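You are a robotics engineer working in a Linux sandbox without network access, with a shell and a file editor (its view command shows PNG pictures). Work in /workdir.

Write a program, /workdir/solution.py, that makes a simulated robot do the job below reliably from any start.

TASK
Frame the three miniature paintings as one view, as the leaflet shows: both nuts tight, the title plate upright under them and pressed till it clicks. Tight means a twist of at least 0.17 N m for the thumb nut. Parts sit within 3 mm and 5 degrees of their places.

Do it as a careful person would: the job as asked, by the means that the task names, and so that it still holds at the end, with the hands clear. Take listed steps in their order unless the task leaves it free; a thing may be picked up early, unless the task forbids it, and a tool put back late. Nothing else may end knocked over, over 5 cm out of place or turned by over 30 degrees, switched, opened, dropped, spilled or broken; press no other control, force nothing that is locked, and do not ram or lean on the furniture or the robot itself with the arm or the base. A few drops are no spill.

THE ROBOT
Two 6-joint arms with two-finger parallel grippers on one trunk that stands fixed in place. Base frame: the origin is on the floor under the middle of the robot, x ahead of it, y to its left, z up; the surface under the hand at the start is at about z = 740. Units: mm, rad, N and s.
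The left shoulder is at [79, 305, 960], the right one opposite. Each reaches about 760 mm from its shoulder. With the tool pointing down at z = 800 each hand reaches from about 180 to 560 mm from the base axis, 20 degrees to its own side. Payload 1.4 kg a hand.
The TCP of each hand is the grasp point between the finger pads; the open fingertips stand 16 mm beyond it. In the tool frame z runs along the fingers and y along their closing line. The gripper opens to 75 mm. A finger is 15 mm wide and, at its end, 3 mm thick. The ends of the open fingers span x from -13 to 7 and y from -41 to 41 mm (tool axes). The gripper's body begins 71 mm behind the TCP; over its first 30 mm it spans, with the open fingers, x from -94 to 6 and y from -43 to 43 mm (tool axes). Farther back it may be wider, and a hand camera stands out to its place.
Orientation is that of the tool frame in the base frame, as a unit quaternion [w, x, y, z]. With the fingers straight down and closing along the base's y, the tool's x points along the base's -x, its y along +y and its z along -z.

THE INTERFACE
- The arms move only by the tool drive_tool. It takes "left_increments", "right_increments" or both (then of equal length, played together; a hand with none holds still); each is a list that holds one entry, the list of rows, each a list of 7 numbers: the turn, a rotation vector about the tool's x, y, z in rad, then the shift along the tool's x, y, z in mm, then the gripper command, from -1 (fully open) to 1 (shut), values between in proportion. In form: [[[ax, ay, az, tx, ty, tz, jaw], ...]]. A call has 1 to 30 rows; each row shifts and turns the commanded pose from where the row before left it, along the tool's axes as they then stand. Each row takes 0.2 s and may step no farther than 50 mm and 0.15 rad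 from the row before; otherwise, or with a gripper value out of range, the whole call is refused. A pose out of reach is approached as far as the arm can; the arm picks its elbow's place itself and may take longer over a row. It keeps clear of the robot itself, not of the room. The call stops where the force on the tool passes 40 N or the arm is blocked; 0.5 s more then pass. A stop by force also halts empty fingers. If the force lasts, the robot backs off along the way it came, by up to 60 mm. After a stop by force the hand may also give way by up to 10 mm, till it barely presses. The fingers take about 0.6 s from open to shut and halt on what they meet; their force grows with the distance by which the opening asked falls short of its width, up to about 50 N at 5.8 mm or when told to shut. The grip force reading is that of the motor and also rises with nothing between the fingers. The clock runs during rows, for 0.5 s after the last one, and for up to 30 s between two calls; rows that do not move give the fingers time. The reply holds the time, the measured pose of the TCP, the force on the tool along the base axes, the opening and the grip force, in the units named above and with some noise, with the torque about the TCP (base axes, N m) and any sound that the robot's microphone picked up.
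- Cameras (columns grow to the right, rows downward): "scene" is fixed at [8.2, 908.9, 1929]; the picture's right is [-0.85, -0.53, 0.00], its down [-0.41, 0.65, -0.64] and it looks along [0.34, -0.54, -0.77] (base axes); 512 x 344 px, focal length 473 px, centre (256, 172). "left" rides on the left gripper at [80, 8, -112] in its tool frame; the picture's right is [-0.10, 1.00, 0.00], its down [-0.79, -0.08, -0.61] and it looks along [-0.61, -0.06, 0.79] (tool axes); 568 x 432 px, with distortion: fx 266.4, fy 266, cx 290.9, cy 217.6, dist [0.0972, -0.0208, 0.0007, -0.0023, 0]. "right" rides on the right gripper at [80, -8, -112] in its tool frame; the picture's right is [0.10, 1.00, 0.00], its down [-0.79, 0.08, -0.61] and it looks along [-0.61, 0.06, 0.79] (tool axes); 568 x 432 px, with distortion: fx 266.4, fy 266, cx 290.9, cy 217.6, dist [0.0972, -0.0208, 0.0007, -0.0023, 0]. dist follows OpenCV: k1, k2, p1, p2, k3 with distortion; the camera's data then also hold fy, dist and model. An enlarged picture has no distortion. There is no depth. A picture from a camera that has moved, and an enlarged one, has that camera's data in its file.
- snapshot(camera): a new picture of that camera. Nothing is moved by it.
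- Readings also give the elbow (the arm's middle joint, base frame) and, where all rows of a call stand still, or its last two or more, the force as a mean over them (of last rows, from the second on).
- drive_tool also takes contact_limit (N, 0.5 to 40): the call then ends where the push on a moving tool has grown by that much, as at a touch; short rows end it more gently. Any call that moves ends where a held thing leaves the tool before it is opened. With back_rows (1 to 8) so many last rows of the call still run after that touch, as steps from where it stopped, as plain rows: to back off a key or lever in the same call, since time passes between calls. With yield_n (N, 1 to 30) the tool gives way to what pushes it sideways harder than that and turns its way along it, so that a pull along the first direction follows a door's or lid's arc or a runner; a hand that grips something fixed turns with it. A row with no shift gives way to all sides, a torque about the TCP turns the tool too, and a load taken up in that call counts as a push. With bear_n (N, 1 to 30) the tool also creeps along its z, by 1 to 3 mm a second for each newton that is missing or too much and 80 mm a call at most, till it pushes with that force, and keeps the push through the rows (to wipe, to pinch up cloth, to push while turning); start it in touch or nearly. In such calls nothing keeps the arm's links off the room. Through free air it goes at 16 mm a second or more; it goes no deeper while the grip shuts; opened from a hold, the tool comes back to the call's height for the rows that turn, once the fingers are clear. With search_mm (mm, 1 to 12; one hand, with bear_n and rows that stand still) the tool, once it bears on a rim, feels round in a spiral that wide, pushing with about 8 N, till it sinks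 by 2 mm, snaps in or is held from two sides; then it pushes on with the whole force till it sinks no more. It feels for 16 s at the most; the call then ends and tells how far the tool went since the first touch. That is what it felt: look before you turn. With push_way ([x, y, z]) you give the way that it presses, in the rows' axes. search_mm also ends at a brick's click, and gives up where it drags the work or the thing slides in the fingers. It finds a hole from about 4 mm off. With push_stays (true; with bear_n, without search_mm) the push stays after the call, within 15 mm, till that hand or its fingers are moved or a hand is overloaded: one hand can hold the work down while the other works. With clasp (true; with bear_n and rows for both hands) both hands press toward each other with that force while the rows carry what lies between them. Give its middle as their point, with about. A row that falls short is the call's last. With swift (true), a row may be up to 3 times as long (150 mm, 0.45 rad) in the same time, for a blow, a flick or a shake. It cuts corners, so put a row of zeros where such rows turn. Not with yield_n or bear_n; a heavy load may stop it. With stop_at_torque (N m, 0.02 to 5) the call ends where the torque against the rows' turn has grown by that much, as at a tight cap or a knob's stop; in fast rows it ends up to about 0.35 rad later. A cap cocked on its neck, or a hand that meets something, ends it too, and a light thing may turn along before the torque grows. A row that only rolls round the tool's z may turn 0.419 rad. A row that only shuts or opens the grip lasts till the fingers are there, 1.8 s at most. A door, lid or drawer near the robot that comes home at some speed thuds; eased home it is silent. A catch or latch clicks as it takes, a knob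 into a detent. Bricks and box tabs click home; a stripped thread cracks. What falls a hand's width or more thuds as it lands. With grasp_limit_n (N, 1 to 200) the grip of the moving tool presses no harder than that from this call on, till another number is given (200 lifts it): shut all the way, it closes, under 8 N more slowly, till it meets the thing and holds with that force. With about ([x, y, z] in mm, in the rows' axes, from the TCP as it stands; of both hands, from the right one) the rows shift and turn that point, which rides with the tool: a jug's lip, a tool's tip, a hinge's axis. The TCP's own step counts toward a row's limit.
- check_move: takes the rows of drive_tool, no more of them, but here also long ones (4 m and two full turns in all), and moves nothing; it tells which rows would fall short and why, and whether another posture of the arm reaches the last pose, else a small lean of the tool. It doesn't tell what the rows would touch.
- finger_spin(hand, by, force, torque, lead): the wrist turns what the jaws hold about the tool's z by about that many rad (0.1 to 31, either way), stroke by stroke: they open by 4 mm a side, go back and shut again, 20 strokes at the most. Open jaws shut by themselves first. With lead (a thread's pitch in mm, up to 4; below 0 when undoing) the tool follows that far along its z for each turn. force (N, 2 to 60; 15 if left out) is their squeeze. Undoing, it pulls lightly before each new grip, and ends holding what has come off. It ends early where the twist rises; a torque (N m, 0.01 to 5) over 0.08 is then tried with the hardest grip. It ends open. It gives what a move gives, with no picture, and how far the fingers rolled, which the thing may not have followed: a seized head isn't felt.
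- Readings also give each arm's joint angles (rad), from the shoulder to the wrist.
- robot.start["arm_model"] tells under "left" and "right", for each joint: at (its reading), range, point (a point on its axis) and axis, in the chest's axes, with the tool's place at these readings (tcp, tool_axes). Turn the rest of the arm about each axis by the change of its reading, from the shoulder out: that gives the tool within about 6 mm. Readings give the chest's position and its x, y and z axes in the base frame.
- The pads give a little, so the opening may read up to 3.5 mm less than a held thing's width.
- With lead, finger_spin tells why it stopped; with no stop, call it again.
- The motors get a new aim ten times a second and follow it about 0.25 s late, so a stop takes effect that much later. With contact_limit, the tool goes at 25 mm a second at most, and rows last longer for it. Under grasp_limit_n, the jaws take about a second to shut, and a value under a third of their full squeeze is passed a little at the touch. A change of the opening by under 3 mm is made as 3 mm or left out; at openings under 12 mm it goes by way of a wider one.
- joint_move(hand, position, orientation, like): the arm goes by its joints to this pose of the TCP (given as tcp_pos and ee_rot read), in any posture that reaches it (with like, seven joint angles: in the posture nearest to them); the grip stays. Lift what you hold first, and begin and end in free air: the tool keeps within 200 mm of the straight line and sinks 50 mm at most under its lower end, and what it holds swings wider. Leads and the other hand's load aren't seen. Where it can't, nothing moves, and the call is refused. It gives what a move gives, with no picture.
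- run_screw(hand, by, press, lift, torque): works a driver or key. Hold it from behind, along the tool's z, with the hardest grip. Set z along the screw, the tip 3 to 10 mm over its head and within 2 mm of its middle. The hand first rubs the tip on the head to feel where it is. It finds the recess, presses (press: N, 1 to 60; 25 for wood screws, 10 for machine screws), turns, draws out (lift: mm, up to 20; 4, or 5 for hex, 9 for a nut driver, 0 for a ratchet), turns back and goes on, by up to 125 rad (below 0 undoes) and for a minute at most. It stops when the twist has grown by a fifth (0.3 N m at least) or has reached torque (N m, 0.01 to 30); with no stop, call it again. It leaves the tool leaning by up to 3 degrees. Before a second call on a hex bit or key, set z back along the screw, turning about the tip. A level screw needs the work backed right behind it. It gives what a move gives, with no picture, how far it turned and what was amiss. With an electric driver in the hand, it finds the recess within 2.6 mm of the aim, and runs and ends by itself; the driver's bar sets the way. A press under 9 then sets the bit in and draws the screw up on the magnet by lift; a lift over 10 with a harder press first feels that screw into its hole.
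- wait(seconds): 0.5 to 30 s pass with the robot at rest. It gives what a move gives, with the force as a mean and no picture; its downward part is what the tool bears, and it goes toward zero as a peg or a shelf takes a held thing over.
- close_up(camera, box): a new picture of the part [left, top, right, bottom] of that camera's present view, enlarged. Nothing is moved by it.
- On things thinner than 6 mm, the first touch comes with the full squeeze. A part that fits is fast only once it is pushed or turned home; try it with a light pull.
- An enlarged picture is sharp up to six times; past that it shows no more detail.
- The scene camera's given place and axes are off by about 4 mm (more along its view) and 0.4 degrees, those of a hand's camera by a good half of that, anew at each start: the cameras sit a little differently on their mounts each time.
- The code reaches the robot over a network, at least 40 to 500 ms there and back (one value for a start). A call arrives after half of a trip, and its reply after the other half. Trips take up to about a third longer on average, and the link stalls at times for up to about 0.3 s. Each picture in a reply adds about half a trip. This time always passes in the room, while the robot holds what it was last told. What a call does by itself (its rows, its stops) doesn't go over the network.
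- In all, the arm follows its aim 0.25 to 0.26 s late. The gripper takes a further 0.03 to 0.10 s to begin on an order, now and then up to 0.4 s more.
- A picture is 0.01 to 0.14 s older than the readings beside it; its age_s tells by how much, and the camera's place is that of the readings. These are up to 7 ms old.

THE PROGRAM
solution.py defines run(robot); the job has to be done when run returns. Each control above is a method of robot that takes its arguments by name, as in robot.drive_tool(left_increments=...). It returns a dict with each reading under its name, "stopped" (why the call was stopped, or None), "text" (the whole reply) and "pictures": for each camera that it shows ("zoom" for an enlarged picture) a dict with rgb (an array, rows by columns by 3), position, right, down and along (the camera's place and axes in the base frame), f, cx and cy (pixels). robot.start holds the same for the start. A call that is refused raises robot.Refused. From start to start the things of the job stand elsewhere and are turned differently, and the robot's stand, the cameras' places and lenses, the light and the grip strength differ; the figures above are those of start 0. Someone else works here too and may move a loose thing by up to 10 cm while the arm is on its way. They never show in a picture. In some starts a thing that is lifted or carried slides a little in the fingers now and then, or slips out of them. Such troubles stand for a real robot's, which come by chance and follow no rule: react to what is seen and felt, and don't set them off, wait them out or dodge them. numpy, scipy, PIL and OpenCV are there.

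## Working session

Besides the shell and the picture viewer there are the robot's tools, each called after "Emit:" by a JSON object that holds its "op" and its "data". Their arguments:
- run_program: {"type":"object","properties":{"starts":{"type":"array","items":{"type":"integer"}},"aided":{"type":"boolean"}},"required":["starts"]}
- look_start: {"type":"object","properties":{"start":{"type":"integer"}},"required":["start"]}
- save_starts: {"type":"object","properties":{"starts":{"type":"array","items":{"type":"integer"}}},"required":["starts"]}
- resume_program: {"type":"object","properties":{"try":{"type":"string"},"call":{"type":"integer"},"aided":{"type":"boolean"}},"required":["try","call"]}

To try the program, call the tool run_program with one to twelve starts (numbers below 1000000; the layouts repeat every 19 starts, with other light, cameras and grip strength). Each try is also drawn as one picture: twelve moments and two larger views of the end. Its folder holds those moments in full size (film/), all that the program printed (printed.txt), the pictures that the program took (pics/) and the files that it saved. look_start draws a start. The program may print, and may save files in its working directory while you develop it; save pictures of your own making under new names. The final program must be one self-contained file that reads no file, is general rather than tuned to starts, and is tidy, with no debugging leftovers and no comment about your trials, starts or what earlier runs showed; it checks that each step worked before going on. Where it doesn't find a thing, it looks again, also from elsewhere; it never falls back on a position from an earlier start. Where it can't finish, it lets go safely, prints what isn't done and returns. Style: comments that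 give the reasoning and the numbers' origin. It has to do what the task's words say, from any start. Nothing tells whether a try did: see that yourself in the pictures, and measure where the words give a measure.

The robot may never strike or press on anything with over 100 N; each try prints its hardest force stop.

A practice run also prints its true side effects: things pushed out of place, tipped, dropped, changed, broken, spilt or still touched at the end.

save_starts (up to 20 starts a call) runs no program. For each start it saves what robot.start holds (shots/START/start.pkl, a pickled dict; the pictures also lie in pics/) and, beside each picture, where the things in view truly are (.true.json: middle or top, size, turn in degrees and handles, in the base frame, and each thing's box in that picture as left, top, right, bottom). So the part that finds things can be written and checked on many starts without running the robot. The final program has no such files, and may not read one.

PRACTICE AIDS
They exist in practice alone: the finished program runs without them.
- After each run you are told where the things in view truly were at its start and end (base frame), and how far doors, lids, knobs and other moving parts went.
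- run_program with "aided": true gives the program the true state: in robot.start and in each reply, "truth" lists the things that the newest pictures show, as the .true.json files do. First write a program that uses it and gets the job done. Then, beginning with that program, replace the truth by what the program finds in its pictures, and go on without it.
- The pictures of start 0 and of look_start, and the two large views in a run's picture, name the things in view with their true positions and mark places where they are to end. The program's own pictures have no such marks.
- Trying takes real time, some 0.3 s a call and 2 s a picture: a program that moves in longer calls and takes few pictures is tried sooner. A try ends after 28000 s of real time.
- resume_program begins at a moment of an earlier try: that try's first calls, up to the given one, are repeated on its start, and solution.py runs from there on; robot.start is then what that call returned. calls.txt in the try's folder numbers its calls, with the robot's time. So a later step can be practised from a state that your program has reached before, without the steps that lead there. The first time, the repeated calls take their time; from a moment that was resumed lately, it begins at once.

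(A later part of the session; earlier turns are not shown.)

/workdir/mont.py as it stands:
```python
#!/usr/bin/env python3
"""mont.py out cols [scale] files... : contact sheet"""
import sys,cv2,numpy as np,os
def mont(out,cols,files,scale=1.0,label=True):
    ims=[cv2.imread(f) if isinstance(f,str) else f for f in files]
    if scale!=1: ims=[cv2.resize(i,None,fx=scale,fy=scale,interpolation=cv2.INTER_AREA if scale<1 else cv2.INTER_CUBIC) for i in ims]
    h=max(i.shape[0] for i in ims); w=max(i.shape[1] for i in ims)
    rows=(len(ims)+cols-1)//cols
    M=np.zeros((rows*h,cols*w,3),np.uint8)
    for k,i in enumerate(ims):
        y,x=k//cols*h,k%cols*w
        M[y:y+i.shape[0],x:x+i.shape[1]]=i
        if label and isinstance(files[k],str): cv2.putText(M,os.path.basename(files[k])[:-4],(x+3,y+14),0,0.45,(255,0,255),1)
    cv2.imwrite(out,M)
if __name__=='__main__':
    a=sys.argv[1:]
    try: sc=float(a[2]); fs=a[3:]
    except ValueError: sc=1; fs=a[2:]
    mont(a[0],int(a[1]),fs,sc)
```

```bash
cd /workdir; ls -la . dev runs; cat solution.py; cat dev/base.py
```

```text
.:
total 44
drwxr-xr-x  8 agent agent 4096 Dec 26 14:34 .
drwxr-xr-x 22 root  root  4096 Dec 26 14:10 ..
drwxr-xr-x  3 agent agent 4096 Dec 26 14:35 dev
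-rwxr-xr-x  1 agent agent  901 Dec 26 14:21 mont.py
drwxr-xr-x  2 agent agent 4096 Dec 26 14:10 pics
drwxr-xr-x 13 agent agent 4096 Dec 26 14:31 runs
drwxr-xr-x 21 agent agent 4096 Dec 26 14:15 shots
-rw-r--r--  1 agent agent  674 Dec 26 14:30 solution.py
drwxr-xr-x  3 agent agent 4096 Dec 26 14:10 start0
drwxr-xr-x  2 agent agent 4096 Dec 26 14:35 v

dev:
total 40
drwxr-xr-x 3 agent agent  4096 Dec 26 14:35 .
drwxr-xr-x 8 agent agent  4096 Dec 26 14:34 ..
drwxr-xr-x 2 agent agent  4096 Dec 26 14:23 __pycache__
-rw-r--r-- 1 agent agent  5109 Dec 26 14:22 base.py
-rw-r--r-- 1 agent agent  1261 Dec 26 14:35 geom.py
-rw-r--r-- 1 agent agent  1122 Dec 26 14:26 util.py
-rw-r--r-- 1 agent agent 11380 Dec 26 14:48 vis.py

runs:
total 52
drwxr-xr-x 13 agent agent 4096 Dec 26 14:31 .
drwxr-xr-x  8 agent agent 4096 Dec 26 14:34 ..
drwxr-xr-x  3 agent agent 4096 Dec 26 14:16 002_start1
drwxr-xr-x  4 agent agent 4096 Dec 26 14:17 003_start2
drwxr-xr-x  4 agent agent 4096 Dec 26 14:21 004_start2
drwxr-xr-x  4 agent agent 4096 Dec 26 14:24 005_start2
drwxr-xr-x  4 agent agent 4096 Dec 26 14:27 006_start2
drwxr-xr-x  4 agent agent 4096 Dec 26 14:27 006_start6
drwxr-xr-x  4 agent agent 4096 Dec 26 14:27 006_start7
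drwxr-xr-x  4 agent agent 4096 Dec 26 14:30 007_start2
drwxr-xr-x  4 agent agent 4096 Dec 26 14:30 007_start6
drwxr-xr-x  4 agent agent 4096 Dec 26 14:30 007_start7
drwxr-xr-x  4 agent agent 4096 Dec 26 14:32 008_start2
import sys; sys.path.insert(0,'/workdir/dev')
from base import *
def run(robot):
    d=Dev(robot)
    d.mount={h:inv(d.meas(h))@cam_pose(d.pics[h]) for h in BASE}
    try:
        # left camera looks level toward -y at the right gripper
        L=pose(Rx(-55*D)@Rz(-90*D)@DOWN,[330,40,900]); print(ik('left',L))
        d.jm('left',L); d.go('left',L)
        for yaw,j in ((0,-1),(90,-1),(90,0.2),(135,1)):
            T=tool([330,-170,950],yaw*D); print(ik('right',T))
            d.go('right',T,jaw=j,hold=4)
            p=d.snap('left')
            d.zoom('left',*project(p,[330,-170,990]),2)
            d.zoom('left',*project(p,[330,-170,960]),6)
    finally: d.save()
import numpy as np, pickle, time, cv2
from scipy.spatial.transform import Rotation as Rot
np.set_printoptions(precision=2,suppress=True,linewidth=170)
def quatR(q): return Rot.from_quat([q[1],q[2],q[3],q[0]]).as_matrix()
def Rquat(R):
    q=Rot.from_matrix(R).as_quat(); return [float(q[3]),float(q[0]),float(q[1]),float(q[2])]
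def rot(v): return Rot.from_rotvec(v).as_matrix()
def rotvec(R): return Rot.from_matrix(R).as_rotvec()
def Rx(a): return rot([a,0,0])
def Ry(a): return rot([0,a,0])
def Rz(a): return rot([0,0,a])
def pose(R,p):
    T=np.eye(4);T[:3,:3]=R;T[:3,3]=p;return T
inv=np.linalg.inv
DOWN=np.diag([-1.,1,-1])
D=np.pi/180
BASE={'left':np.array([60,300,960.]),'right':np.array([60,-300,960.])}
FORE=np.hypot(245,60);FA=np.arctan2(60,245)
def ik(hand,T):
    R,p=T[:3,:3],T[:3,3]
    c=p-44*R[:,0]-166.3*R[:,2]-BASE[hand]
    a=np.arctan2(c[1],c[0]); Rl=Rz(-a)@R; z=Rl[:,2]
    yaw=np.arcsin(np.clip(z[1],-1,1)); pitch=np.arctan2(z[0],-z[2])
    r=np.hypot(c[0],c[1])-20-74*np.sin(pitch); h=c[2]+74*np.cos(pitch)
    d=np.hypot(r,h)
    M=(Ry(-pitch)@Rx(yaw)).T@Rl@DOWN
    roll=np.arctan2(M[1,0],M[0,0])
    dd=min(d,264+FORE-1e-6)
    al=np.arccos(np.clip((264**2+dd*dd-FORE**2)/(2*264*dd),-1,1)); be=np.arccos(np.clip((264**2+FORE**2-dd*dd)/(2*264*FORE),-1,1))
    q1=np.pi/2-np.arctan2(h,r)-al; q3=np.pi-be+FA
    q4=-pitch-q1-q3+np.pi
    s=1 if hand=='right' else -1
    return np.array([s*a,q1,0,q3,q4,np.pi/2-s*yaw,-s*roll]),d
def fk(hand,q):
    s=1 if hand=='right' else -1
    T=pose(Rz(s*q[0]),BASE[hand])@pose(Ry(q[1]),[20,0,0])@pose(Ry(q[3]-np.pi/2),[0,0,264])@pose(Ry(q[4]-np.pi/2),[245,0,60])@pose(Rx(-s*(q[5]-np.pi/2)),[0,0,-74])@pose(Rz(-s*q[6]),[0,0,0])@pose(DOWN,[-44,0,-166.3])
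    return T
CAM={'left':([80,8,-112],[-0.10,1,0],[-0.79,-0.08,-0.61],[-0.61,-0.06,0.79]),'right':([80,-8,-112],[0.10,1,0],[-0.79,0.08,-0.61],[-0.61,0.06,0.79])}
def cam_pose(p):
    R=np.array([p['right'],p['down'],p['along']],float).T
    u,_,v=np.linalg.svd(R); return pose(u@v,p['position'])
def project(p,X,T=None):
    T=cam_pose(p) if T is None else T
    c=(np.asarray(X,float)-T[:3,3])@T[:3,:3]
    x,y=c[...,0]/c[...,2],c[...,1]/c[...,2]
    if 'dist' in p:
        k1,k2,p1,p2,k3=p['dist'];r=x*x+y*y;g=1+r*(k1+r*(k2+r*k3))
        x,y=x*g+2*p1*x*y+p2*(r+2*x*x),y*g+p1*(r+2*y*y)+2*p2*x*y
    return np.stack([p['cx']+p['f']*x,p['cy']+p.get('fy',p['f'])*y],-1)
class Dev:
    def __init__(s,robot):
        s.r=robot; s.last=robot.start; s.log=[]; s.truth=robot.start.get('truth')
        s.cmd={h:s.meas(h) for h in BASE}; s.jaw={h:-1 if robot.start[h+'_opening']>70 else 1 for h in BASE}
        s.pics=dict(robot.start['pictures'])
    def meas(s,h): return pose(quatR(s.last[h+'_ee_rot']),s.last[h+'_tcp_pos'])
    def call(s,name,**k):
        r=getattr(s.r,name)(**k)
        if 'time' in r: s.last=r
        if r.get('truth'): s.truth=r['truth']
        s.log.append((name,k,{a:b for a,b in r.items() if a!='text' or r['stopped'] or name!='drive_tool'},{a:b for a,b in s.last.items() if a not in('pictures','text')}))
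        return r
    def save(s): pickle.dump((s.r.start,s.log),open('log.pkl','wb'))
    def rows(s,h,T,step=30,turn=0.12,jaw=None,hold=0):
        A=s.cmd[h]; jaw=s.jaw[h] if jaw is None else jaw
        w=rotvec(A[:3,:3].T@T[:3,:3]); d=T[:3,3]-A[:3,3]
        n=int(max(1,np.ceil(np.linalg.norm(d)/step),np.ceil(np.linalg.norm(w)/turn)))
        rows=[];P=A
        for i in range(1,n+1):
            Q=pose(A[:3,:3]@rot(w*i/n),A[:3,3]+d*i/n); M=inv(P)@Q
            rows.append([float(x) for x in (*rotvec(M[:3,:3]),*M[:3,3],jaw)]);P=Q
        s.jaw[h]=jaw
        return rows+[[0,0,0,0,0,0,jaw]]*hold
    def go(s,h,T,step=30,turn=0.12,jaw=None,hold=1,**k):
        rows=s.rows(h,T,step,turn,jaw,hold)
        for i in range(0,len(rows),30):
            r=s.call('drive_tool',**{h+'_increments':[rows[i:i+30]]},**k)
            if r['stopped']:
                print('STOP',r['stopped']); s.cmd[h]=s.meas(h); return r
        s.cmd[h]=T.copy(); return r
    def grip(s,h,jaw,**k):
        s.jaw[h]=jaw
        return s.call('drive_tool',**{h+'_increments':[[[0,0,0,0,0,0,jaw]]]},**k)
    def jm(s,h,T):
        r=s.call('joint_move',hand=h,position=[float(x) for x in T[:3,3]],orientation=Rquat(T[:3,:3]))
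        s.cmd[h]=T.copy(); return r
    def snap(s,c):
        p=s.call('snapshot',camera=c)['pictures'][c]; s.pics[c]=p; return p
    def zoom(s,c,u,v,z):
        H,W=s.pics[c]['rgb'].shape[:2]; w,h=W/z/2,H/z/2
        u=np.clip(u,w,W-w);v=np.clip(v,h,H-h)
        return s.call('close_up',camera=c,box=[float(u-w),float(v-h),float(u+w),float(v+h)])['pictures']['zoom']
    def show(s,h,tag=''):
        r=s.last; M=s.meas(h)
        print(tag,'t',r['time'],'pos',M[:3,3],'err',M[:3,3]-s.cmd[h][:3,3],'rerr',rotvec(M[:3,:3]@s.cmd[h][:3,:3].T)/D,'F',r[h+'_force'],r.get(h+'_mean force',''),'M',r[h+'_moment'],'open',r[h+'_opening'],r[h+'_gripper_force'],r['stopped'] or '')
def tool(p,yaw=0,lean=(0,0)):
    "yaw about base z from the plain pose; lean = direction the fingers point to, rad"
    return pose(rot([lean[1],-lean[0],0])@Rz(yaw)@DOWN,p)
```

```bash
cd /workdir; cat dev/vis.py; cat dev/util.py; cat dev/geom.py; cat /tmp/t3lib.py; cat /tmp/t.py; cat /tmp/t5.py
```

```text
import numpy as np, cv2
from scipy.spatial import ConvexHull
from scipy.ndimage import gaussian_filter1d
from base import *

COLOURS=dict(table=(112,160,135),wood=(228,197,145),board=(208,205,197),rail=(130,80,60),brass=(160,130,35),
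             steel=(170,175,185),label=(240,240,240),hole=(40,30,25),finger=(60,60,65),yellow=(245,205,40),blue=(30,90,200),green=(50,160,65),paper=(230,228,225),any=(128,128,128))
PAINT=list(COLOURS)
CHROMA=np.array([[1,-1,0],[.5,.5,-1]]).T/np.array([2**.5,1.5**.5])
TINT=np.log(np.array(list(COLOURS.values()),float)+20)@CHROMA

class Solid:
    def __init__(s,points,paint,edges=True):
        P=np.array(points,float); hull=ConvexHull(P)
        s.paint=PAINT.index(paint)
        _,first=np.unique(np.round(hull.equations,4)+0.0,axis=0,return_index=True)
        s.planes=hull.equations[first]
        s.mid=(P.min(0)+P.max(0))/2; s.radius=np.linalg.norm(P-s.mid,axis=1).max()
        s.points=P[hull.vertices]
        E=[]
        for i,(tri,near) in enumerate(zip(hull.simplices,hull.neighbors)):
            for k in range(3):
                a,b=hull.equations[i,:3],hull.equations[near[k],:3]
                if edges and near[k]>i and a@b<0.9999: E.append([P[tri[k-1]],P[tri[k-2]],a,b])
        s.edges=np.array(E).reshape(-1,4,3)
def box(x,y,size,z0,z1,paint,bevel=0,**k):
    lv=[(z0,0),(z1-bevel,0),(z1,bevel)]
    return Solid([(x+i*(size[0]/2-b),y+j*(size[1]/2-b),z) for z,b in lv for i in(-1,1) for j in(-1,1)],paint,**k)
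def peg(x,y,dia,z0,z1,paint,bevel=(0,0),n=16,**k):
    lv=[(z0,0),(z1-bevel[1],0),(z1,bevel[0])]; a=np.arange(n)*2*np.pi/n; g=2/(1+np.cos(np.pi/n))
    return Solid([(x+g*(dia/2-b)*np.cos(t),y+g*(dia/2-b)*np.sin(t),z) for z,b in lv for t in a],paint,**k)
class Shape:
    def __init__(s,solids):
        s.solids=solids; s.edges=np.concatenate([x.edges for x in solids])
        s.owner=np.concatenate([[i]*len(x.edges) for i,x in enumerate(solids)]).astype(int)

def cast(rays,bodies):
    """first hit of unit rays from the camera: distance, paint, normal, body number"""
    n=len(rays); dist=np.full(n,1e6); paint=np.full(n,PAINT.index('any')); normal=np.zeros((n,3)); who=np.full(n,-1)
    for b,(shape,T) in enumerate(bodies):
        R=T[:3,:3]; o=-T[:3,3]@R; d=rays@R
        for s in shape.solids:
            v=s.mid-o; i=np.flatnonzero(v@v-(d@v)**2<s.radius**2)
            if not len(i): continue
            den=d[i]@s.planes[:,:3].T; den[np.abs(den)<1e-12]=1e-12
            t=-(s.planes[:,:3]@o+s.planes[:,3])/den
            tin=np.where(den<0,t,-1e9); f=tin.argmax(1); tin=tin.max(1)
            ok=(tin<np.where(den>0,t,1e9).min(1))&(tin>0)&(tin<dist[i])
            i=i[ok]; dist[i]=tin[ok]; paint[i]=s.paint; normal[i]=s.planes[f[ok],:3]@R.T; who[i]=b
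    return dist,paint,normal,who

class View:
    def __init__(s,p):
        s.p=p; s.rgb=np.asarray(p['rgb']); s.h,s.w=s.rgb.shape[:2]; s.f=p['f']
        s.img=cv2.GaussianBlur(s.rgb.astype(np.float32),(0,0),0.7)
    def pix(s,X):
        p=s.p; z=np.maximum(X[...,2],1.0); x,y=X[...,0]/z,X[...,1]/z
        if p.get('dist') is not None:
            k1,k2,p1,p2,k3=p['dist'];r=np.minimum(x*x+y*y,2.5);g=1+r*(k1+r*(k2+r*k3))
            x,y=x*g+2*p1*x*y+p2*(r+2*x*x),y*g+p1*(r+2*y*y)+2*p2*x*y
        return np.stack([p['cx']+p['f']*x,p['cy']+p.get('fy',p['f'])*y],-1)-0.5
    def inside(s,uv,m=3): return (uv[...,0]>m)&(uv[...,0]<s.w-1-m)&(uv[...,1]>m)&(uv[...,1]<s.h-1-m)
    def at(s,uv,img=None):
        uv=uv.astype(np.float32)
        return cv2.remap(s.img if img is None else img,uv[...,0],uv[...,1],cv2.INTER_LINEAR,borderMode=cv2.BORDER_REPLICATE)
def unit(v): return v/(np.linalg.norm(v,axis=-1,keepdims=True)+1e-12)
def apply(T,X): return np.asarray(X,float)@T[:3,:3].T+T[:3,3]

class Outline:
    """visible edge points of bodies[0] in a view"""
    def __init__(s,view,bodies,gap=6,blind=None):
        shape,T=bodies[0]; R=T[:3,:3]; E=shape.edges
        A,B=apply(T,E[:,0]),apply(T,E[:,1]); n1,n2=E[:,2]@R.T,E[:,3]@R.T
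        f1,f2=(A*n1).sum(1)<0,(A*n2).sum(1)<0
        keep=np.flatnonzero((f1^f2)|(f1&f2&((n1*n2).sum(1)<0.5)))
        A,B=A[keep],B[keep]; L=np.linalg.norm(B-A,axis=1)
        near=np.maximum(np.minimum(A[:,2],B[:,2]),90)
        cnt=np.clip(np.ceil(L*view.f/near/gap*2),1,600).astype(int)
        e=np.repeat(np.arange(len(A)),cnt); k=np.arange(len(e))-np.repeat(np.cumsum(cnt)-cnt,cnt)
        step=(B-A)[e]/cnt[e,None]; X=A[e]+step*(k[:,None]+.5)
        uv=view.pix(X); tv=view.pix(X+step/2)-view.pix(X-step/2); ln=np.linalg.norm(tv,axis=1)
        run=np.cumsum(np.minimum(ln/gap*np.where(cnt[e]>2,1,1.5),1)); ok=(np.diff(np.floor(run),prepend=0)>0)&(X[:,2]>20)&view.inside(uv)
        X,uv,tv,step,e=X[ok],uv[ok],unit(tv[ok]),step[ok],e[ok]
        nv=np.stack([-tv[:,1],tv[:,0]],1); ray=unit(X); side=unit(np.cross(ray,step))
        side*=np.sign(((view.pix(X+side)-uv)*nv).sum(1))[:,None]
        d=np.linalg.norm(X,axis=1); eps=1.2/view.f
        da,pa,na,wa=cast(unit(ray+eps*side),bodies); db,pb,nb,wb=cast(unit(ray-eps*side),bodies)
        tol=6*eps*d+0.3
        own=((wa==0)&(np.abs(da-d)<tol))|((wb==0)&(np.abs(db-d)<tol))
        ok=own&(np.minimum(da,db)>d-tol)&((pa!=pb)|((na*nb).sum(1)<0.6)|(np.abs(da-db)>2*tol+2))
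        if blind is not None: ok&=view.at(uv[None],blind)[0]<0.5 if len(uv) else ok
        s.view=view; s.X=apply(inv(T),X[ok]); s.uv=uv[ok]; s.n=nv[ok]; s.edge=keep[e[ok]]; s.paints=(pa[ok],pb[ok])
        tint=TINT[pa[ok]]-TINT[pb[ok]]; size=np.linalg.norm(tint,axis=1)
        vague=np.isin(pa[ok],VAGUE)|np.isin(pb[ok],VAGUE)
        s.tint=unit(tint)*((size>0.12)&~vague)[:,None]
        s.weight=np.where(pa[ok]==pb[ok],0.4,1.0)
    def response(s,a,b):
        """how much the colours a and b on both sides look like the expected edge, 0..1"""
        d=np.log(a+20)-np.log(b+20); lum=np.abs(d.mean(-1)); c=d@CHROMA
        sh=(len(s.tint),)+(1,)*(c.ndim-2)
        tint=s.tint.reshape(*sh,2); known=np.abs(tint).sum(-1)>0
        along=(c*tint).sum(-1)
        return np.where(known,np.maximum(along+np.minimum(0.35*lum,0.03+np.abs(along)),0),0.6*np.hypot(lum,np.linalg.norm(c,axis=-1)))
    def profile(s,reach,gap):
        o=np.arange(-reach-1,reach+2.); t=np.stack([s.n[:,1],-s.n[:,0]],1)
        line=s.uv[:,None]+o[None,:,None]*s.n[:,None]
        I=sum(s.view.at(line+k*gap/3*t[:,None]) for k in(-1,0,1))/3
        return s.response(I[:,2:],I[:,:-2])*s.view.inside(line[:,1:-1],0)
VAGUE=[PAINT.index(k) for k in('any','hole','yellow','blue','green','finger')]
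def twist(d): return pose(rot(d[3:]),d[:3])
def untwist(T): return np.concatenate([T[:3,3],rotvec(T[:3,:3])])
def jacobian(o,T,P):
    X=apply(inv(P)@T,o.X); J=np.empty((len(X),6)); u0=o.view.pix(apply(P,X))
    for k in range(6):
        d=np.zeros(6); d[k]=1e-2 if k<3 else 1e-4
        J[:,k]=((o.view.pix(apply(P@twist(d),X))-u0)*o.n).sum(1)/d[k]
    return J
def peaks(r,keep=4):
    """offsets and strengths of the strongest local maxima in each row"""
    l,m,h=r[:,:-2],r[:,1:-1],r[:,2:]
    val=np.where((m>=l)&(m>h),m,0); off=np.arange(1,r.shape[1]-1)-(r.shape[1]-1)/2+0.5*(l-h)/np.minimum(l-2*m+h,-1e-9)
    val=np.maximum(val-0.7*np.median(r,axis=1,keepdims=True),0)
    i=np.argsort(-val,1)[:,:keep]
    return np.take_along_axis(off,i,1),np.take_along_axis(val,i,1)
def refine(views,shape,T,P,sigma,others=(),start=None,reach=(12,6,3),gap=6,blind=None):
    """T prior pose of shape in the camera frame, P pivot frame, sigma prior spread along P's axes"""
    W=np.diag(1/np.array(sigma,float)**2); cur=T if start is None else start
    for R in reach:
        outs=[Outline(v,[(shape,cur),*others],gap,None if blind is None else blind(v)) for v in views]
        outs=[o for o in outs if len(o.X)]
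        if not outs: return None
        d0=untwist(inv(P)@cur@inv(T)@P); Pc=P@twist(d0)
        J=np.concatenate([jacobian(o,cur,Pc) for o in outs]); w0=np.concatenate([o.weight for o in outs])
        off,val=peaks(np.concatenate([o.profile(R+3,gap) for o in outs]),5)
        val=val**2/(val**2+0.05**2)*np.sqrt(np.minimum(val,0.3)/0.3)
        d=np.zeros(6)
        for s in np.geomspace(R/2,max(R/6,0.6),6):
            r=off-(J@d)[:,None]; g=val*np.exp(-0.5*(r/s)**2); tot=g.sum(1)
            w=w0*tot/(tot+0.08); res=(g*r).sum(1)/(tot+1e-9)
            H=(J.T*w)@J/(s*s*4); d=d+np.linalg.solve(H+W,J.T@(w*res)/(s*s*4)-W@(d0+d))
        cur=Pc@twist(d)@inv(Pc)@cur
    r=off-(J@d)[:,None]; hit=(val*np.exp(-0.5*(r/1.0)**2)).max(1)
    return dict(T=cur,score=(w0*hit).sum()/w0.sum(),n=w0.sum(),H=H,outs=outs,hit=hit,res=res,w=w,d=d0+d,J=J)
def search(view,shape,T,P,offsets,others=(),keep=3,blur=2.0,gap=10,blind=None,most=160):
    """scores pose offsets (rows of 6, along P's axes) by the edges' response; best few, well apart"""
    o=Outline(view,[(shape,T),*others],gap,None if blind is None else blind(view))
    if len(o.X)<5: return []
    i=np.linspace(0,len(o.X)-1,min(most,len(o.X))).astype(int); o.tint=o.tint[i]
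    img=cv2.GaussianBlur(view.img,(0,0),blur*0.7); X=apply(inv(P)@T,o.X[i])
    Rm=Rot.from_rotvec(offsets[:,3:]).as_matrix()
    uv=view.pix(apply(P,np.einsum('kab,nb->nka',Rm,X)+offsets[None,:,:3])); n=o.n[i,None]*blur
    r=o.response(view.at(uv+n,img),view.at(uv-n,img))*view.inside(uv,0)
    sc=(o.weight[i,None]*r/(r+0.1)).sum(0)/o.weight[i].sum(); best=[]
    for _ in range(keep):
        k=sc.argmax(); best.append((sc[k],P@twist(offsets[k])@inv(P)@T))
        sc[np.linalg.norm(uv[::8]-uv[::8,k:k+1],axis=2).mean(0)<3*blur]=-1
    return best
def draw(fit_or_outs,scale=1):
    outs=fit_or_outs['outs'] if isinstance(fit_or_outs,dict) else fit_or_outs
    hit=fit_or_outs['hit'] if isinstance(fit_or_outs,dict) else np.ones(99999); ims=[];k=0
    for o in outs:
        im=cv2.resize(o.view.rgb[...,::-1].copy(),None,fx=scale,fy=scale,interpolation=cv2.INTER_CUBIC)
        for uv in o.uv:
            h=hit[k];k+=1
            cv2.circle(im,tuple(int(round(((x+.5)*scale-.5)*16)) for x in uv),14,(255,0,255) if h>.25 else (0,0,255),-1,cv2.LINE_AA,4)
        ims.append(im)
    return ims
TABLE=Shape([box(0,0,(4000,4000),-30,0,'table',edges=False)])
def board():
    S=[box(0,0,(341.7,169.9),0,5.7,'wood',.5),box(0,0,(302,130),5.7,14,'board')]
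    S+=[box(k*76,0,(49.2,29.2),14,22.3,'wood',1.5) for k in(-1,0,1)]
    for i in(-1,1):
        S.append(peg(i*140,0,5.4,14,47.3,'brass',(1,2)))
        for j in(-1,1):
            S+=[peg(i*140,j*54,7.6,14,37,'wood',(1.1,2.5)),box(i*159.3,j*58.2,(15.6,46),5.7,12.3,'wood',.5),
                box(i*136.3,j*73.3,(30,15.6),5.7,12.3,'wood',.5),peg(i*159,j*73,6,12.3,12.8,'steel')]
    return Shape(S)
def finger_points(opening,side):
    lv=[(16,-8,6,3),(-6,-33,7,6.5),(-45,-80,7,21),(-64,-92,7,26)]
    return [[(x,side*(opening/2+y),z) for z,x0,x1,t in lv[k:k+2] for x in(x0,x1) for y in(0,t)] for k in range(3)]
def gripper_mask(view,mount,opening,grow=2.0):
    m=np.zeros((view.h,view.w),np.uint8); C=inv(mount)
    hulls=finger_points(opening,1)+finger_points(opening,-1)+[[(x,y,z) for x in(-94,7) for y in(-66,66) for z in(-59,-112)]]
    for H in hulls:
        X=apply(C,H); X=np.concatenate([X,(X[:,None]+X[None]).reshape(-1,3)/2]); X=X[X[:,2]>15]
        cv2.fillConvexPoly(m,cv2.convexHull(np.clip(view.pix(X),-9000,9000).astype(np.int32)),1)
    k=int(grow*view.f/130+2)*2+1
    return cv2.dilate(m,cv2.getStructuringElement(cv2.MORPH_ELLIPSE,(k,k))).astype(np.float32)
import json,cv2,numpy as np,glob
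from base import *
def load(f):
    p=json.load(open(f[:-4]+'.json')); p['rgb']=cv2.imread(f)[...,::-1].copy(); return p
def ortho(p,F,xr,yr,z,res,T=None):
    xs=np.arange(xr[0],xr[1],res); ys=np.arange(yr[1],yr[0],-res)
    X,Y=np.meshgrid(xs,ys); P=np.stack([X,Y,0*X+z],-1)@F[:3,:3].T+F[:3,3]
    uv=project(p,P,T).astype(np.float32)-0.5
    return cv2.remap(p['rgb'],uv[...,0],uv[...,1],cv2.INTER_CUBIC)
def grid(im,xr,yr,res,step=10,lab=20):
    im=np.ascontiguousarray(im[...,::-1]); o=im.copy()
    for x in range(int(np.ceil(xr[0]/step))*step,int(xr[1]),step):
        u=int(round((x-xr[0])/res)); cv2.line(o,(u,0),(u,9999),(255,0,255),1)
        if x%lab==0: cv2.putText(im,str(x),(u+1,10),0,.35,(255,255,255),1);cv2.putText(o,str(x),(u+1,10),0,.35,(255,255,255),1)
    for y in range(int(np.ceil(yr[0]/step))*step,int(yr[1]),step):
        v=int(round((yr[1]-y)/res)); cv2.line(o,(0,v),(9999,v),(255,0,255),1)
        if y%lab==0: cv2.putText(im,str(y),(1,v-1),0,.35,(255,255,255),1);cv2.putText(o,str(y),(1,v-1),0,.35,(255,255,255),1)
    return cv2.addWeighted(im,.75,o,.25,0)
from vis import *
def nearest(shape,X):
    A,B=shape.edges[:,0],shape.edges[:,1]; d=B-A
    t=np.clip(((X[:,None]-A)*d).sum(2)/(d*d).sum(1),0,1); Q=A+t[...,None]*d
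    k=((Q-X[:,None])**2).sum(2).argmin(1); return Q[np.arange(len(X)),k]
def fitgeom(make,G,keys,data,reaches=(10,6,4,3,3),sigma=[10,10,10,.1,.1,.1],table=True):
    "data: list of [views,T,blind]"
    G=dict(G)
    for R in reaches:
        S=make(G); Sp=[make({**G,k:G[k]+.02}) for k in keys]; H=np.eye(len(keys))*.3; g=np.zeros(len(keys)); sc=[]
        for it in data:
            V,T,blind=it[:3]
            f=refine(V,S,T,T,sigma,[(TABLE,T)] if table else [],reach=(R,),blind=blind); it[1]=f['T']; sc.append(f['score'])
            K=[]
            for o in f['outs']:
                K.append(np.stack([((o.view.pix(apply(T,nearest(s,o.X)))-o.view.pix(apply(T,o.X)))*o.n).sum(1)/.02 for s in Sp],1))
            K=np.concatenate(K); J=f['J']; w=f['w']
            A=np.linalg.inv((J.T*w)@J+np.diag(1/np.array(sigma)**2)); Bm=(J.T*w)@K
            H+=(K.T*w)@K-Bm.T@A@Bm; g+=K.T@(w*f['res'])-Bm.T@A@(J.T@(w*f['res']))
        d=np.linalg.solve(H,g)*1.5
        for k,x in zip(keys,d): G[k]=G[k]+x
        print(R,'%.3f'%np.mean(sc),' '.join('%s=%.2f'%(k,G[k]) for k in keys))
    return G
import sys; sys.path.insert(0,'/workdir/dev')
from vis import *
from scipy.optimize import least_squares
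J=[0,1,3,4,5,6]
def frames(hand,q):
    s=1 if hand=='right' else -1
    Ts=[pose(Rz(s*q[0]),BASE[hand]),pose(Ry(q[1]),[20,0,0]),pose(Ry(q[3]-np.pi/2),[0,0,264]),pose(Ry(q[4]-np.pi/2),[245,0,60]),pose(Rx(-s*(q[5]-np.pi/2)),[0,0,-74]),pose(Rz(-s*q[6]),[0,0,0])]
    ax=[[0,0,s],[0,1,0],[0,1,0],[0,1,0],[-s,0,0],[0,0,-s]]
    out=[];T=np.eye(4)
    for M,a in zip(Ts,ax): T=T@M; out.append((T,T[:3,:3]@a))
    return out
def grav(hand,q):
    f=frames(hand,q); com=[(1,[0,0,132],1.47),(2,[122,0,55],.98),(3,[0,0,-55],.47),(4,[0,0,-30],.4),(5,[-10,0,-80],.8)]
    tau=np.zeros(6)
    for l,c,m in com:
        p=apply(f[l][0],c)
        for j in range(l+1): tau[j]+=np.cross(p-f[j][0][:3,3],[0,0,-9.81e-3*m])@f[j][1]
    return tau
import sys; sys.path.insert(0,'/workdir/dev'); sys.path.insert(0,'/workdir')
from vis import *
from mont import mont
B=board(); 
def getviews(run):
    st,log=pickle.load(open(f'runs/{run}/log.pkl','rb')); out=[]
    for n,k,r,last in log:
        if n in('snapshot','close_up') and k['camera']!='scene':
            p=list(r['pictures'].values())[0]
            if n=='snapshot': out.append([k['camera'],last,[p]])
            else: out[-1][2].append(p)
    return st,out
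if __name__=='__main__':
  for run,b in (('007_start2',(530,-100)),('007_start6',(480,-50)),('007_start7',(480,-200))):
    st,vs=getviews(run); F=pose(Rz(-90*D),[*b,740]); ims=[]; res=[]
    for h,last,ps in vs:
        if abs(last[h+'_joint angles'][0]+.9)<.02: continue
        t=time.time()
        tool_=pose(quatR(last[h+'_ee_rot']),last[h+'_tcp_pos']); C=cam_pose(ps[0]); mount=inv(tool_)@C
        V=[View(p) for p in ps]; masks={id(v):gripper_mask(v,mount,last[h+'_opening']) for v in V}; blind=lambda v:masks[id(v)]
        T=inv(C)@F; P=inv(C)@pose(F[:3,:3],tool_[:3,3])
        g=np.array([[x,y,0,0,0,a*D] for x in range(-24,25,2) for y in range(-24,25,2) for a in(-4,-2,0,2,4)],float)
        oth=[(TABLE,T)]
        c=search(V[0],B,T,P,g,oth,blind=blind,blur=3)
        fits=[refine(V[:1],B,T,P,[10,10,10,.07,.07,.07],oth,start=x[1],reach=(16,10,6,3),blind=blind) for x in c]
        f=max(fits,key=lambda f:f['score']*f['n'])
        f=refine(V,B,T,P,[10,10,10,.07,.07,.07],oth,start=f['T'],reach=(4,3),blind=blind)
        true=F@inv(f['T'])@inv(mount)
        print(run,h,'%.2f %d'%(f['score'],f['n']),np.array([x['score'] for x in fits]),true[:3,3]-tool_[:3,3],rotvec(true[:3,:3]@tool_[:3,:3].T)/D,'%.1fs'%(time.time()-t))
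        ims+=draw(f); res.append((h,last,ps,f['T'],f['score'],mount))
    mont(f'v/{run}.png',4,ims[:12])
    pickle.dump((F,res),open(f'/tmp/{run}.pkl','wb'))
import sys; sys.path.insert(0,'/workdir/dev'); sys.path.insert(0,'/tmp')
from t3lib import *
for run in('007_start2','007_start6','007_start7'):
  st,_=pickle.load(open(f'runs/{run}/log.pkl','rb'))
  for h in BASE:
    F,R=pickle.load(open(f'/tmp/{run}_{h}.pkl','rb'))
    def pred(x,last,link):
        tool_=pose(quatR(last[h+'_ee_rot']),last[h+'_tcp_pos']); q=ik(h,tool_)[0]; qq=q.copy()
        qq[J]+=x[:6]*D+x[6:12]*D*grav(h,q)
        base=pose(np.eye(3),BASE[h])@twist(x[18:24]*[0,0,0,D,D,D])@pose(np.eye(3),-BASE[h])
        T=base@fk(h,qq)@twist(x[12:18]*[1,1,1,D,D,D])
        T[:3,3]+=x[18:21] if link<0 else frames(h,qq)[link][0][:3,:3]@x[18:21]
        return T
    def resid(x,sig,link):
        out=[]
        for _,last,ps,T,sc,mount in R:
            p=pred(x,last,link); true=F@inv(T)@inv(mount)
            out+=[*(true[:3,3]-p[:3,3]),*(rotvec(true[:3,:3]@p[:3,:3].T)/D*3)]
        return np.concatenate([np.array(out)*2,x/sig])
    full=np.array([.3,.5,.5,3,3,3]+[.5]*6+[2,2,2,.3,.3,.3]+[15,15,15,.2,1,.2])
    cs=[]
    for link in(0,1,2,3,-1):
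        s=least_squares(resid,np.zeros(24),args=(full,link),loss='soft_l1'); cs.append(s.cost)
    t0=pose(quatR(st[h+'_ee_rot']),st[h+'_tcp_pos']); x=s.x.copy(); x[12:18]=0
    print(run,h,np.array(cs),'start err',pred(x,st,-1)[:3,3]-t0[:3,3],'off',s.x[:6],'c',s.x[7:11],'b',s.x[18:])
```

View /workdir/start0/pics/000_scene.png

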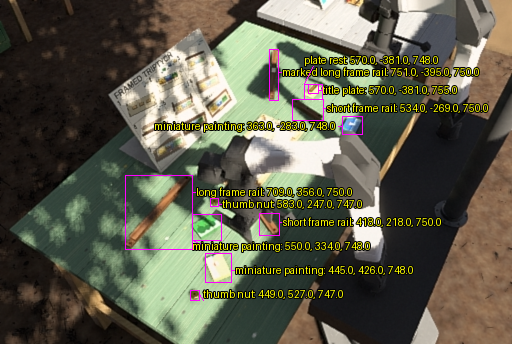

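```bash
cd /workdir; ls shots/0 shots/0/* | head -30; python -c "
import json,glob
for f in sorted(glob.glob('shots/2/**/*.true.json',recursive=True)):
    print(f); print(open(f).read()[:2500])
"; ls runs/005_start2 runs/005_start2/pics; ls pics; ls v
```

```text
shots/0/start.pkl

shots/0:
pics
start.pkl

shots/0/pics:
000_left.json
000_left.png
000_left.true.json
000_right.json
000_right.png
000_right.true.json
000_scene.json
000_scene.png
000_scene.true.json
shots/2/pics/000_left.true.json
{"time_s": 0.0, "things": [{"name": "miniature painting", "centre": [481.0, 230.0, 748.0], "size": [70.0, 50.0, 16.0], "yaw": 11.0, "tilt": 0, "foot_top_z": [740.0, 756.0], "box": [315, 148, 358, 203]}, {"name": "miniature painting", "centre": [700.0, -247.0, 748.0], "size": [70.0, 50.0, 16.0], "yaw": 114.0, "tilt": 0, "foot_top_z": [740.0, 756.0], "box": [76, 282, 122, 312]}, {"name": "miniature painting", "centre": [320.0, 52.0, 748.0], "size": [70.0, 50.0, 16.0], "yaw": -130.0, "tilt": 0, "foot_top_z": [740.0, 756.0], "box": [119, 15, 211, 111]}, {"name": "marked long frame rail", "centre": [762.0, -480.0, 750.0], "size": [302.0, 22.0, 20.0], "yaw": -93.0, "tilt": 0, "foot_top_z": [740.0, 760.0], "box": [-9, 314, 89, 337]}, {"name": "long frame rail", "centre": [734.0, 266.0, 750.0], "size": [302.0, 22.0, 20.0], "yaw": -42.0, "tilt": 0, "foot_top_z": [740.0, 760.0], "box": [312, 228, 426, 307]}, {"name": "short frame rail", "centre": [560.0, 195.0, 750.0], "size": [130.0, 22.0, 20.0], "yaw": -100.0, "tilt": 0, "foot_top_z": [740.0, 760.0], "box": [278, 211, 358, 230]}, {"name": "short frame rail", "centre": [446.0, -357.0, 750.0], "size": [130.0, 22.0, 20.0], "yaw": 2.0, "tilt": 0, "foot_top_z": [740.0, 760.0]}, {"name": "thumb nut", "centre": [583.0, 369.0, 747.0], "size": [24.0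, 24.0, 14.0], "yaw": -173.0, "tilt": 0, "foot_top_z": [740.0, 754.0], "box": [417, 211, 436, 226]}, {"name": "thumb nut", "centre": [576.0, 322.0, 747.0], "size": [24.0, 24.0, 14.0], "yaw": 32.0, "tilt": 0, "foot_top_z": [740.0, 754.0], "box": [392, 211, 405, 222]}, {"name": "title plate", "centre": [355.0, -464.0, 755.0], "size": [48.0, 15.0, 10.0], "yaw": -67.0, "tilt": 0, "foot_top_z": [750.0, 760.0]}, {"name": "plate rest", "centre": [355.0, -464.0, 748.0], "size": [70.0, 40.0, 16.0], "yaw": -67.0, "tilt": 0, "foot_top_z": [740.0, 756.0]}, {"name": "backing board", "centre": [530.0, -100.0, 767.0], "size": [302.0, 130.0, 42.0], "yaw": -90.0, "tilt": 0, "foot_top_z": [746.0, 788.0], "box": [-7, 182, 238, 277]}]}
shots/2/pics/000_right.true.json
{"time_s": 0.0, "things": [{"name": "miniature painting", "centre": [481.0, 230.0, 748.0], "size": [70.0, 50.0, 16.0], "yaw": 11.0, "tilt": 0, "foot_top_z": [740.0, 756.0]}, {"name": "miniature painting", "centre": [700.0, -247.0, 748.0], "size": [70.0, 50.0, 16.0], "yaw": 114.0, "tilt": 0, "foot_top_z": [740.0, 756.0], "box": [330, 309, 358, 333]}, {"name": "miniature painting", "centre": [320.0, 52.0, 748.0], "size": [70.0, 50.0, 16.0], "yaw": -130.0, "tilt": 0, "foot_top_z": [740.0, 756.0]}, {"name": "marked long frame rail", "centre": [762.0, -480.0, 750.0], "size": [302.0, 22.0, 20.0], "yaw": -93.0, "tilt": 0, "foot_top_z": [740.0, 760.0], "box": [285, 326, 305, 340]}, {"name": "long frame rail", "centre": [734.0, 266.0, 750.0], "size": [302.0, 22.0, 20.0], "yaw": -42.0, "tilt": 0, "foot_top_z": [740.0, 760.0], "box": [504, 347, 588, 383]}, {"name": "short frame rail", "centre": [560.0, 195.0, 750.0], "size": [130.0, 22.0, 20.0], "yaw": -100.0, "tilt": 0, "foot_top_z": [740.0, 760.0], "box": [575, 302, 586, 314]}, {"name":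 "short frame rail", "centre": [446.0, -357.0, 750.0], "size": [130.0, 22.0, 20.0], "yaw": 2.0, "tilt": 0, "foot_top_z": [740.0, 760.0], "box": [312, 185, 345, 257]}, {"name": "thumb nut", "centre": [583.0, 369.0, 747.0], "size": [24.0, 24.0, 14.0], "yaw": -173.0, "tilt": 0, "foot_top_z": [740.0, 754.0]}, {"name": "thumb nut", "centre": [576.0, 322.0, 747.0], "size": [24.0, 24.0, 14.0], "yaw": 32.0, "tilt": 0, "foot_top_z": [740.0, 754.0]}, {"name": "title plate", "centre": [355.0, -464.0, 755.0], "size": [48.0, 15.0, 10.0], "yaw": -67.0, "tilt": 0, "foot_top_z": [750.0, 760.0], "box": [241, 149, 281, 169]}, {"name": "plate rest", "centre": [355.0, -464.0, 748.0], "size": [70.0, 40.0, 16.0], "yaw": -67.0, "tilt": 0, "foot_top_z": [740.0, 756.0], "box": [231, 133, 292, 174]}, {"name": "backing board", "centre": [530.0, -100.0, 767.0], "size": [302.0, 130.0, 42.0], "yaw": -90.0, "tilt": 0, "foot_top_z": [746.0, 788.0], "box": [413, 243, 581, 325]}]}
shots/2/pics/000_scene.true.json
{"time_s": 0.0, "things": [{"name": "miniature painting", "centre": [481.0, 230.0, 748.0], "size": [70.0, 50.0, 16.0], "yaw": 11.0, "tilt": 0, "foot_top_z": [740.0, 756.0], "box": [155, 141, 182, 167]}, {"name": "miniature painting", "centre": [700.0, -247.0, 748.0], "size": [70.0, 50.0, 16.0], "yaw": 114.0, "tilt": 0, "foot_top_z": [740.0, 756.0], "box": [314, 196, 341, 220]}, {"name": "miniature painting", "centre": [320.0, 52.0, 748.0], "size": [70.0, 50.0, 16.0], "yaw": -130.0, "tilt": 0, "foot_top_z": [740.0, 756.0], "box": [155, 213, 174, 239]}, {"name": "marked long frame rail", "centre": [762.0, -480.0, 750.0], "size": [302.0, 22.0, 20.0], "yaw": -93.0, "tilt": 0, "foot_top_z": [740.0, 760.0], "box": [361, 208, 449, 291]}, {"name": "long frame rail", "centre": [734.0, 266.0, 750.0], "size":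 [302.0, 22.0, 20.0], "yaw": -42.0, "tilt": 0, "foot_top_z": [740.0, 760.0], "box": [174, 94, 264, 106]}, {"name": "short frame rail", "centre": [560.0, 195.0, 750.0], "size": [130.0, 22.0, 20.0], "yaw": -100.0, "tilt": 0, "foot_top_z": [740.0, 760.0], "box": [181, 127, 208, 161]}, {"name": "short frame rail", "centre": [446.0, -357.0, 750.0], "size": [130.0, 22.0, 20.0], "yaw": 2.0, "tilt": 0, "foot_top_z": [740.0, 760.0], "box": [278, 276, 316, 313]}, {"name": "thumb nut", "centre": [583.0, 369.0, 747.0], "size": [24.0, 24.0, 14.0], "yaw": -173.0, "tilt": 0, "foot_top_z": [740.0, 754.0]}, {"name": "thumb nut", "centre": [576.0, 322.0, 747.0], "size": [24.0, 24.0, 14.0], "yaw": 32.0, "tilt": 0, "foot_top_z": [740.0, 754.0], "box": [169, 114, 176, 122]}, {"name": "title plate", "centre": [355.0, -464.0, 755.0], "size": [48.0, 15.0, 10.0], "yaw": -67.0, "tilt": 0, "foot_top_z": [750.0, 760.0]}, {"name": "plate rest", "centre": [355.0, -464.0, 748.0], "size": [70.0, 40.0, 16.0], "yaw": -67.0, "tilt": 0, "foot_top_z": [740.0, 756.0]}, {"name": "backing board", "centre": [530.0, -100.0, 767.0], "size": [302.0, 130.0, 42.0], "yaw": -90.0, "tilt": 0, "foot_top_z": [746.0, 788.0], "box": [202, 166, 305, 264]}]}
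runs/005_start2:
calls.txt
film
film.png
log.pkl
pics
printed.txt
solution.py

runs/005_start2/pics:
000_left.json
000_left.png
000_right.json
000_right.png
000_scene.json
000_scene.png
002_right.json
002_right.png
003_zoom.json
003_zoom.png
007_right.json
007_right.png
008_zoom.json
008_zoom.png
012_right.json
012_right.png
013_zoom.json
013_zoom.png
014_zoom.json
014_zoom.png
018_right.json
018_right.png
019_zoom.json
019_zoom.png
020_zoom.json
020_zoom.png
024_right.json
024_right.png
025_zoom.json
025_zoom.png
026_right.json
026_right.png
028_right.json
028_right.png
029_zoom.json
029_zoom.png
030_zoom.json
030_zoom.png
031_zoom.json
031_zoom.png
032_zoom.json
032_zoom.png
036_left.json
036_left.png
037_zoom.json
037_zoom.png
041_left.json
041_left.png
042_zoom.json
042_zoom.png
007_start2.png
007_start6.png
007_start7.png
a.png
b.png
scenes0.png
scenes1.png
```

```bash
cd /workdir; ./mont.py v/a.png 3 runs/005_start2/pics/0*_zoom.png; python -c "
import cv2;print(cv2.imread('v/a.png').shape)"
```

```text
(2170, 1704, 3)
```

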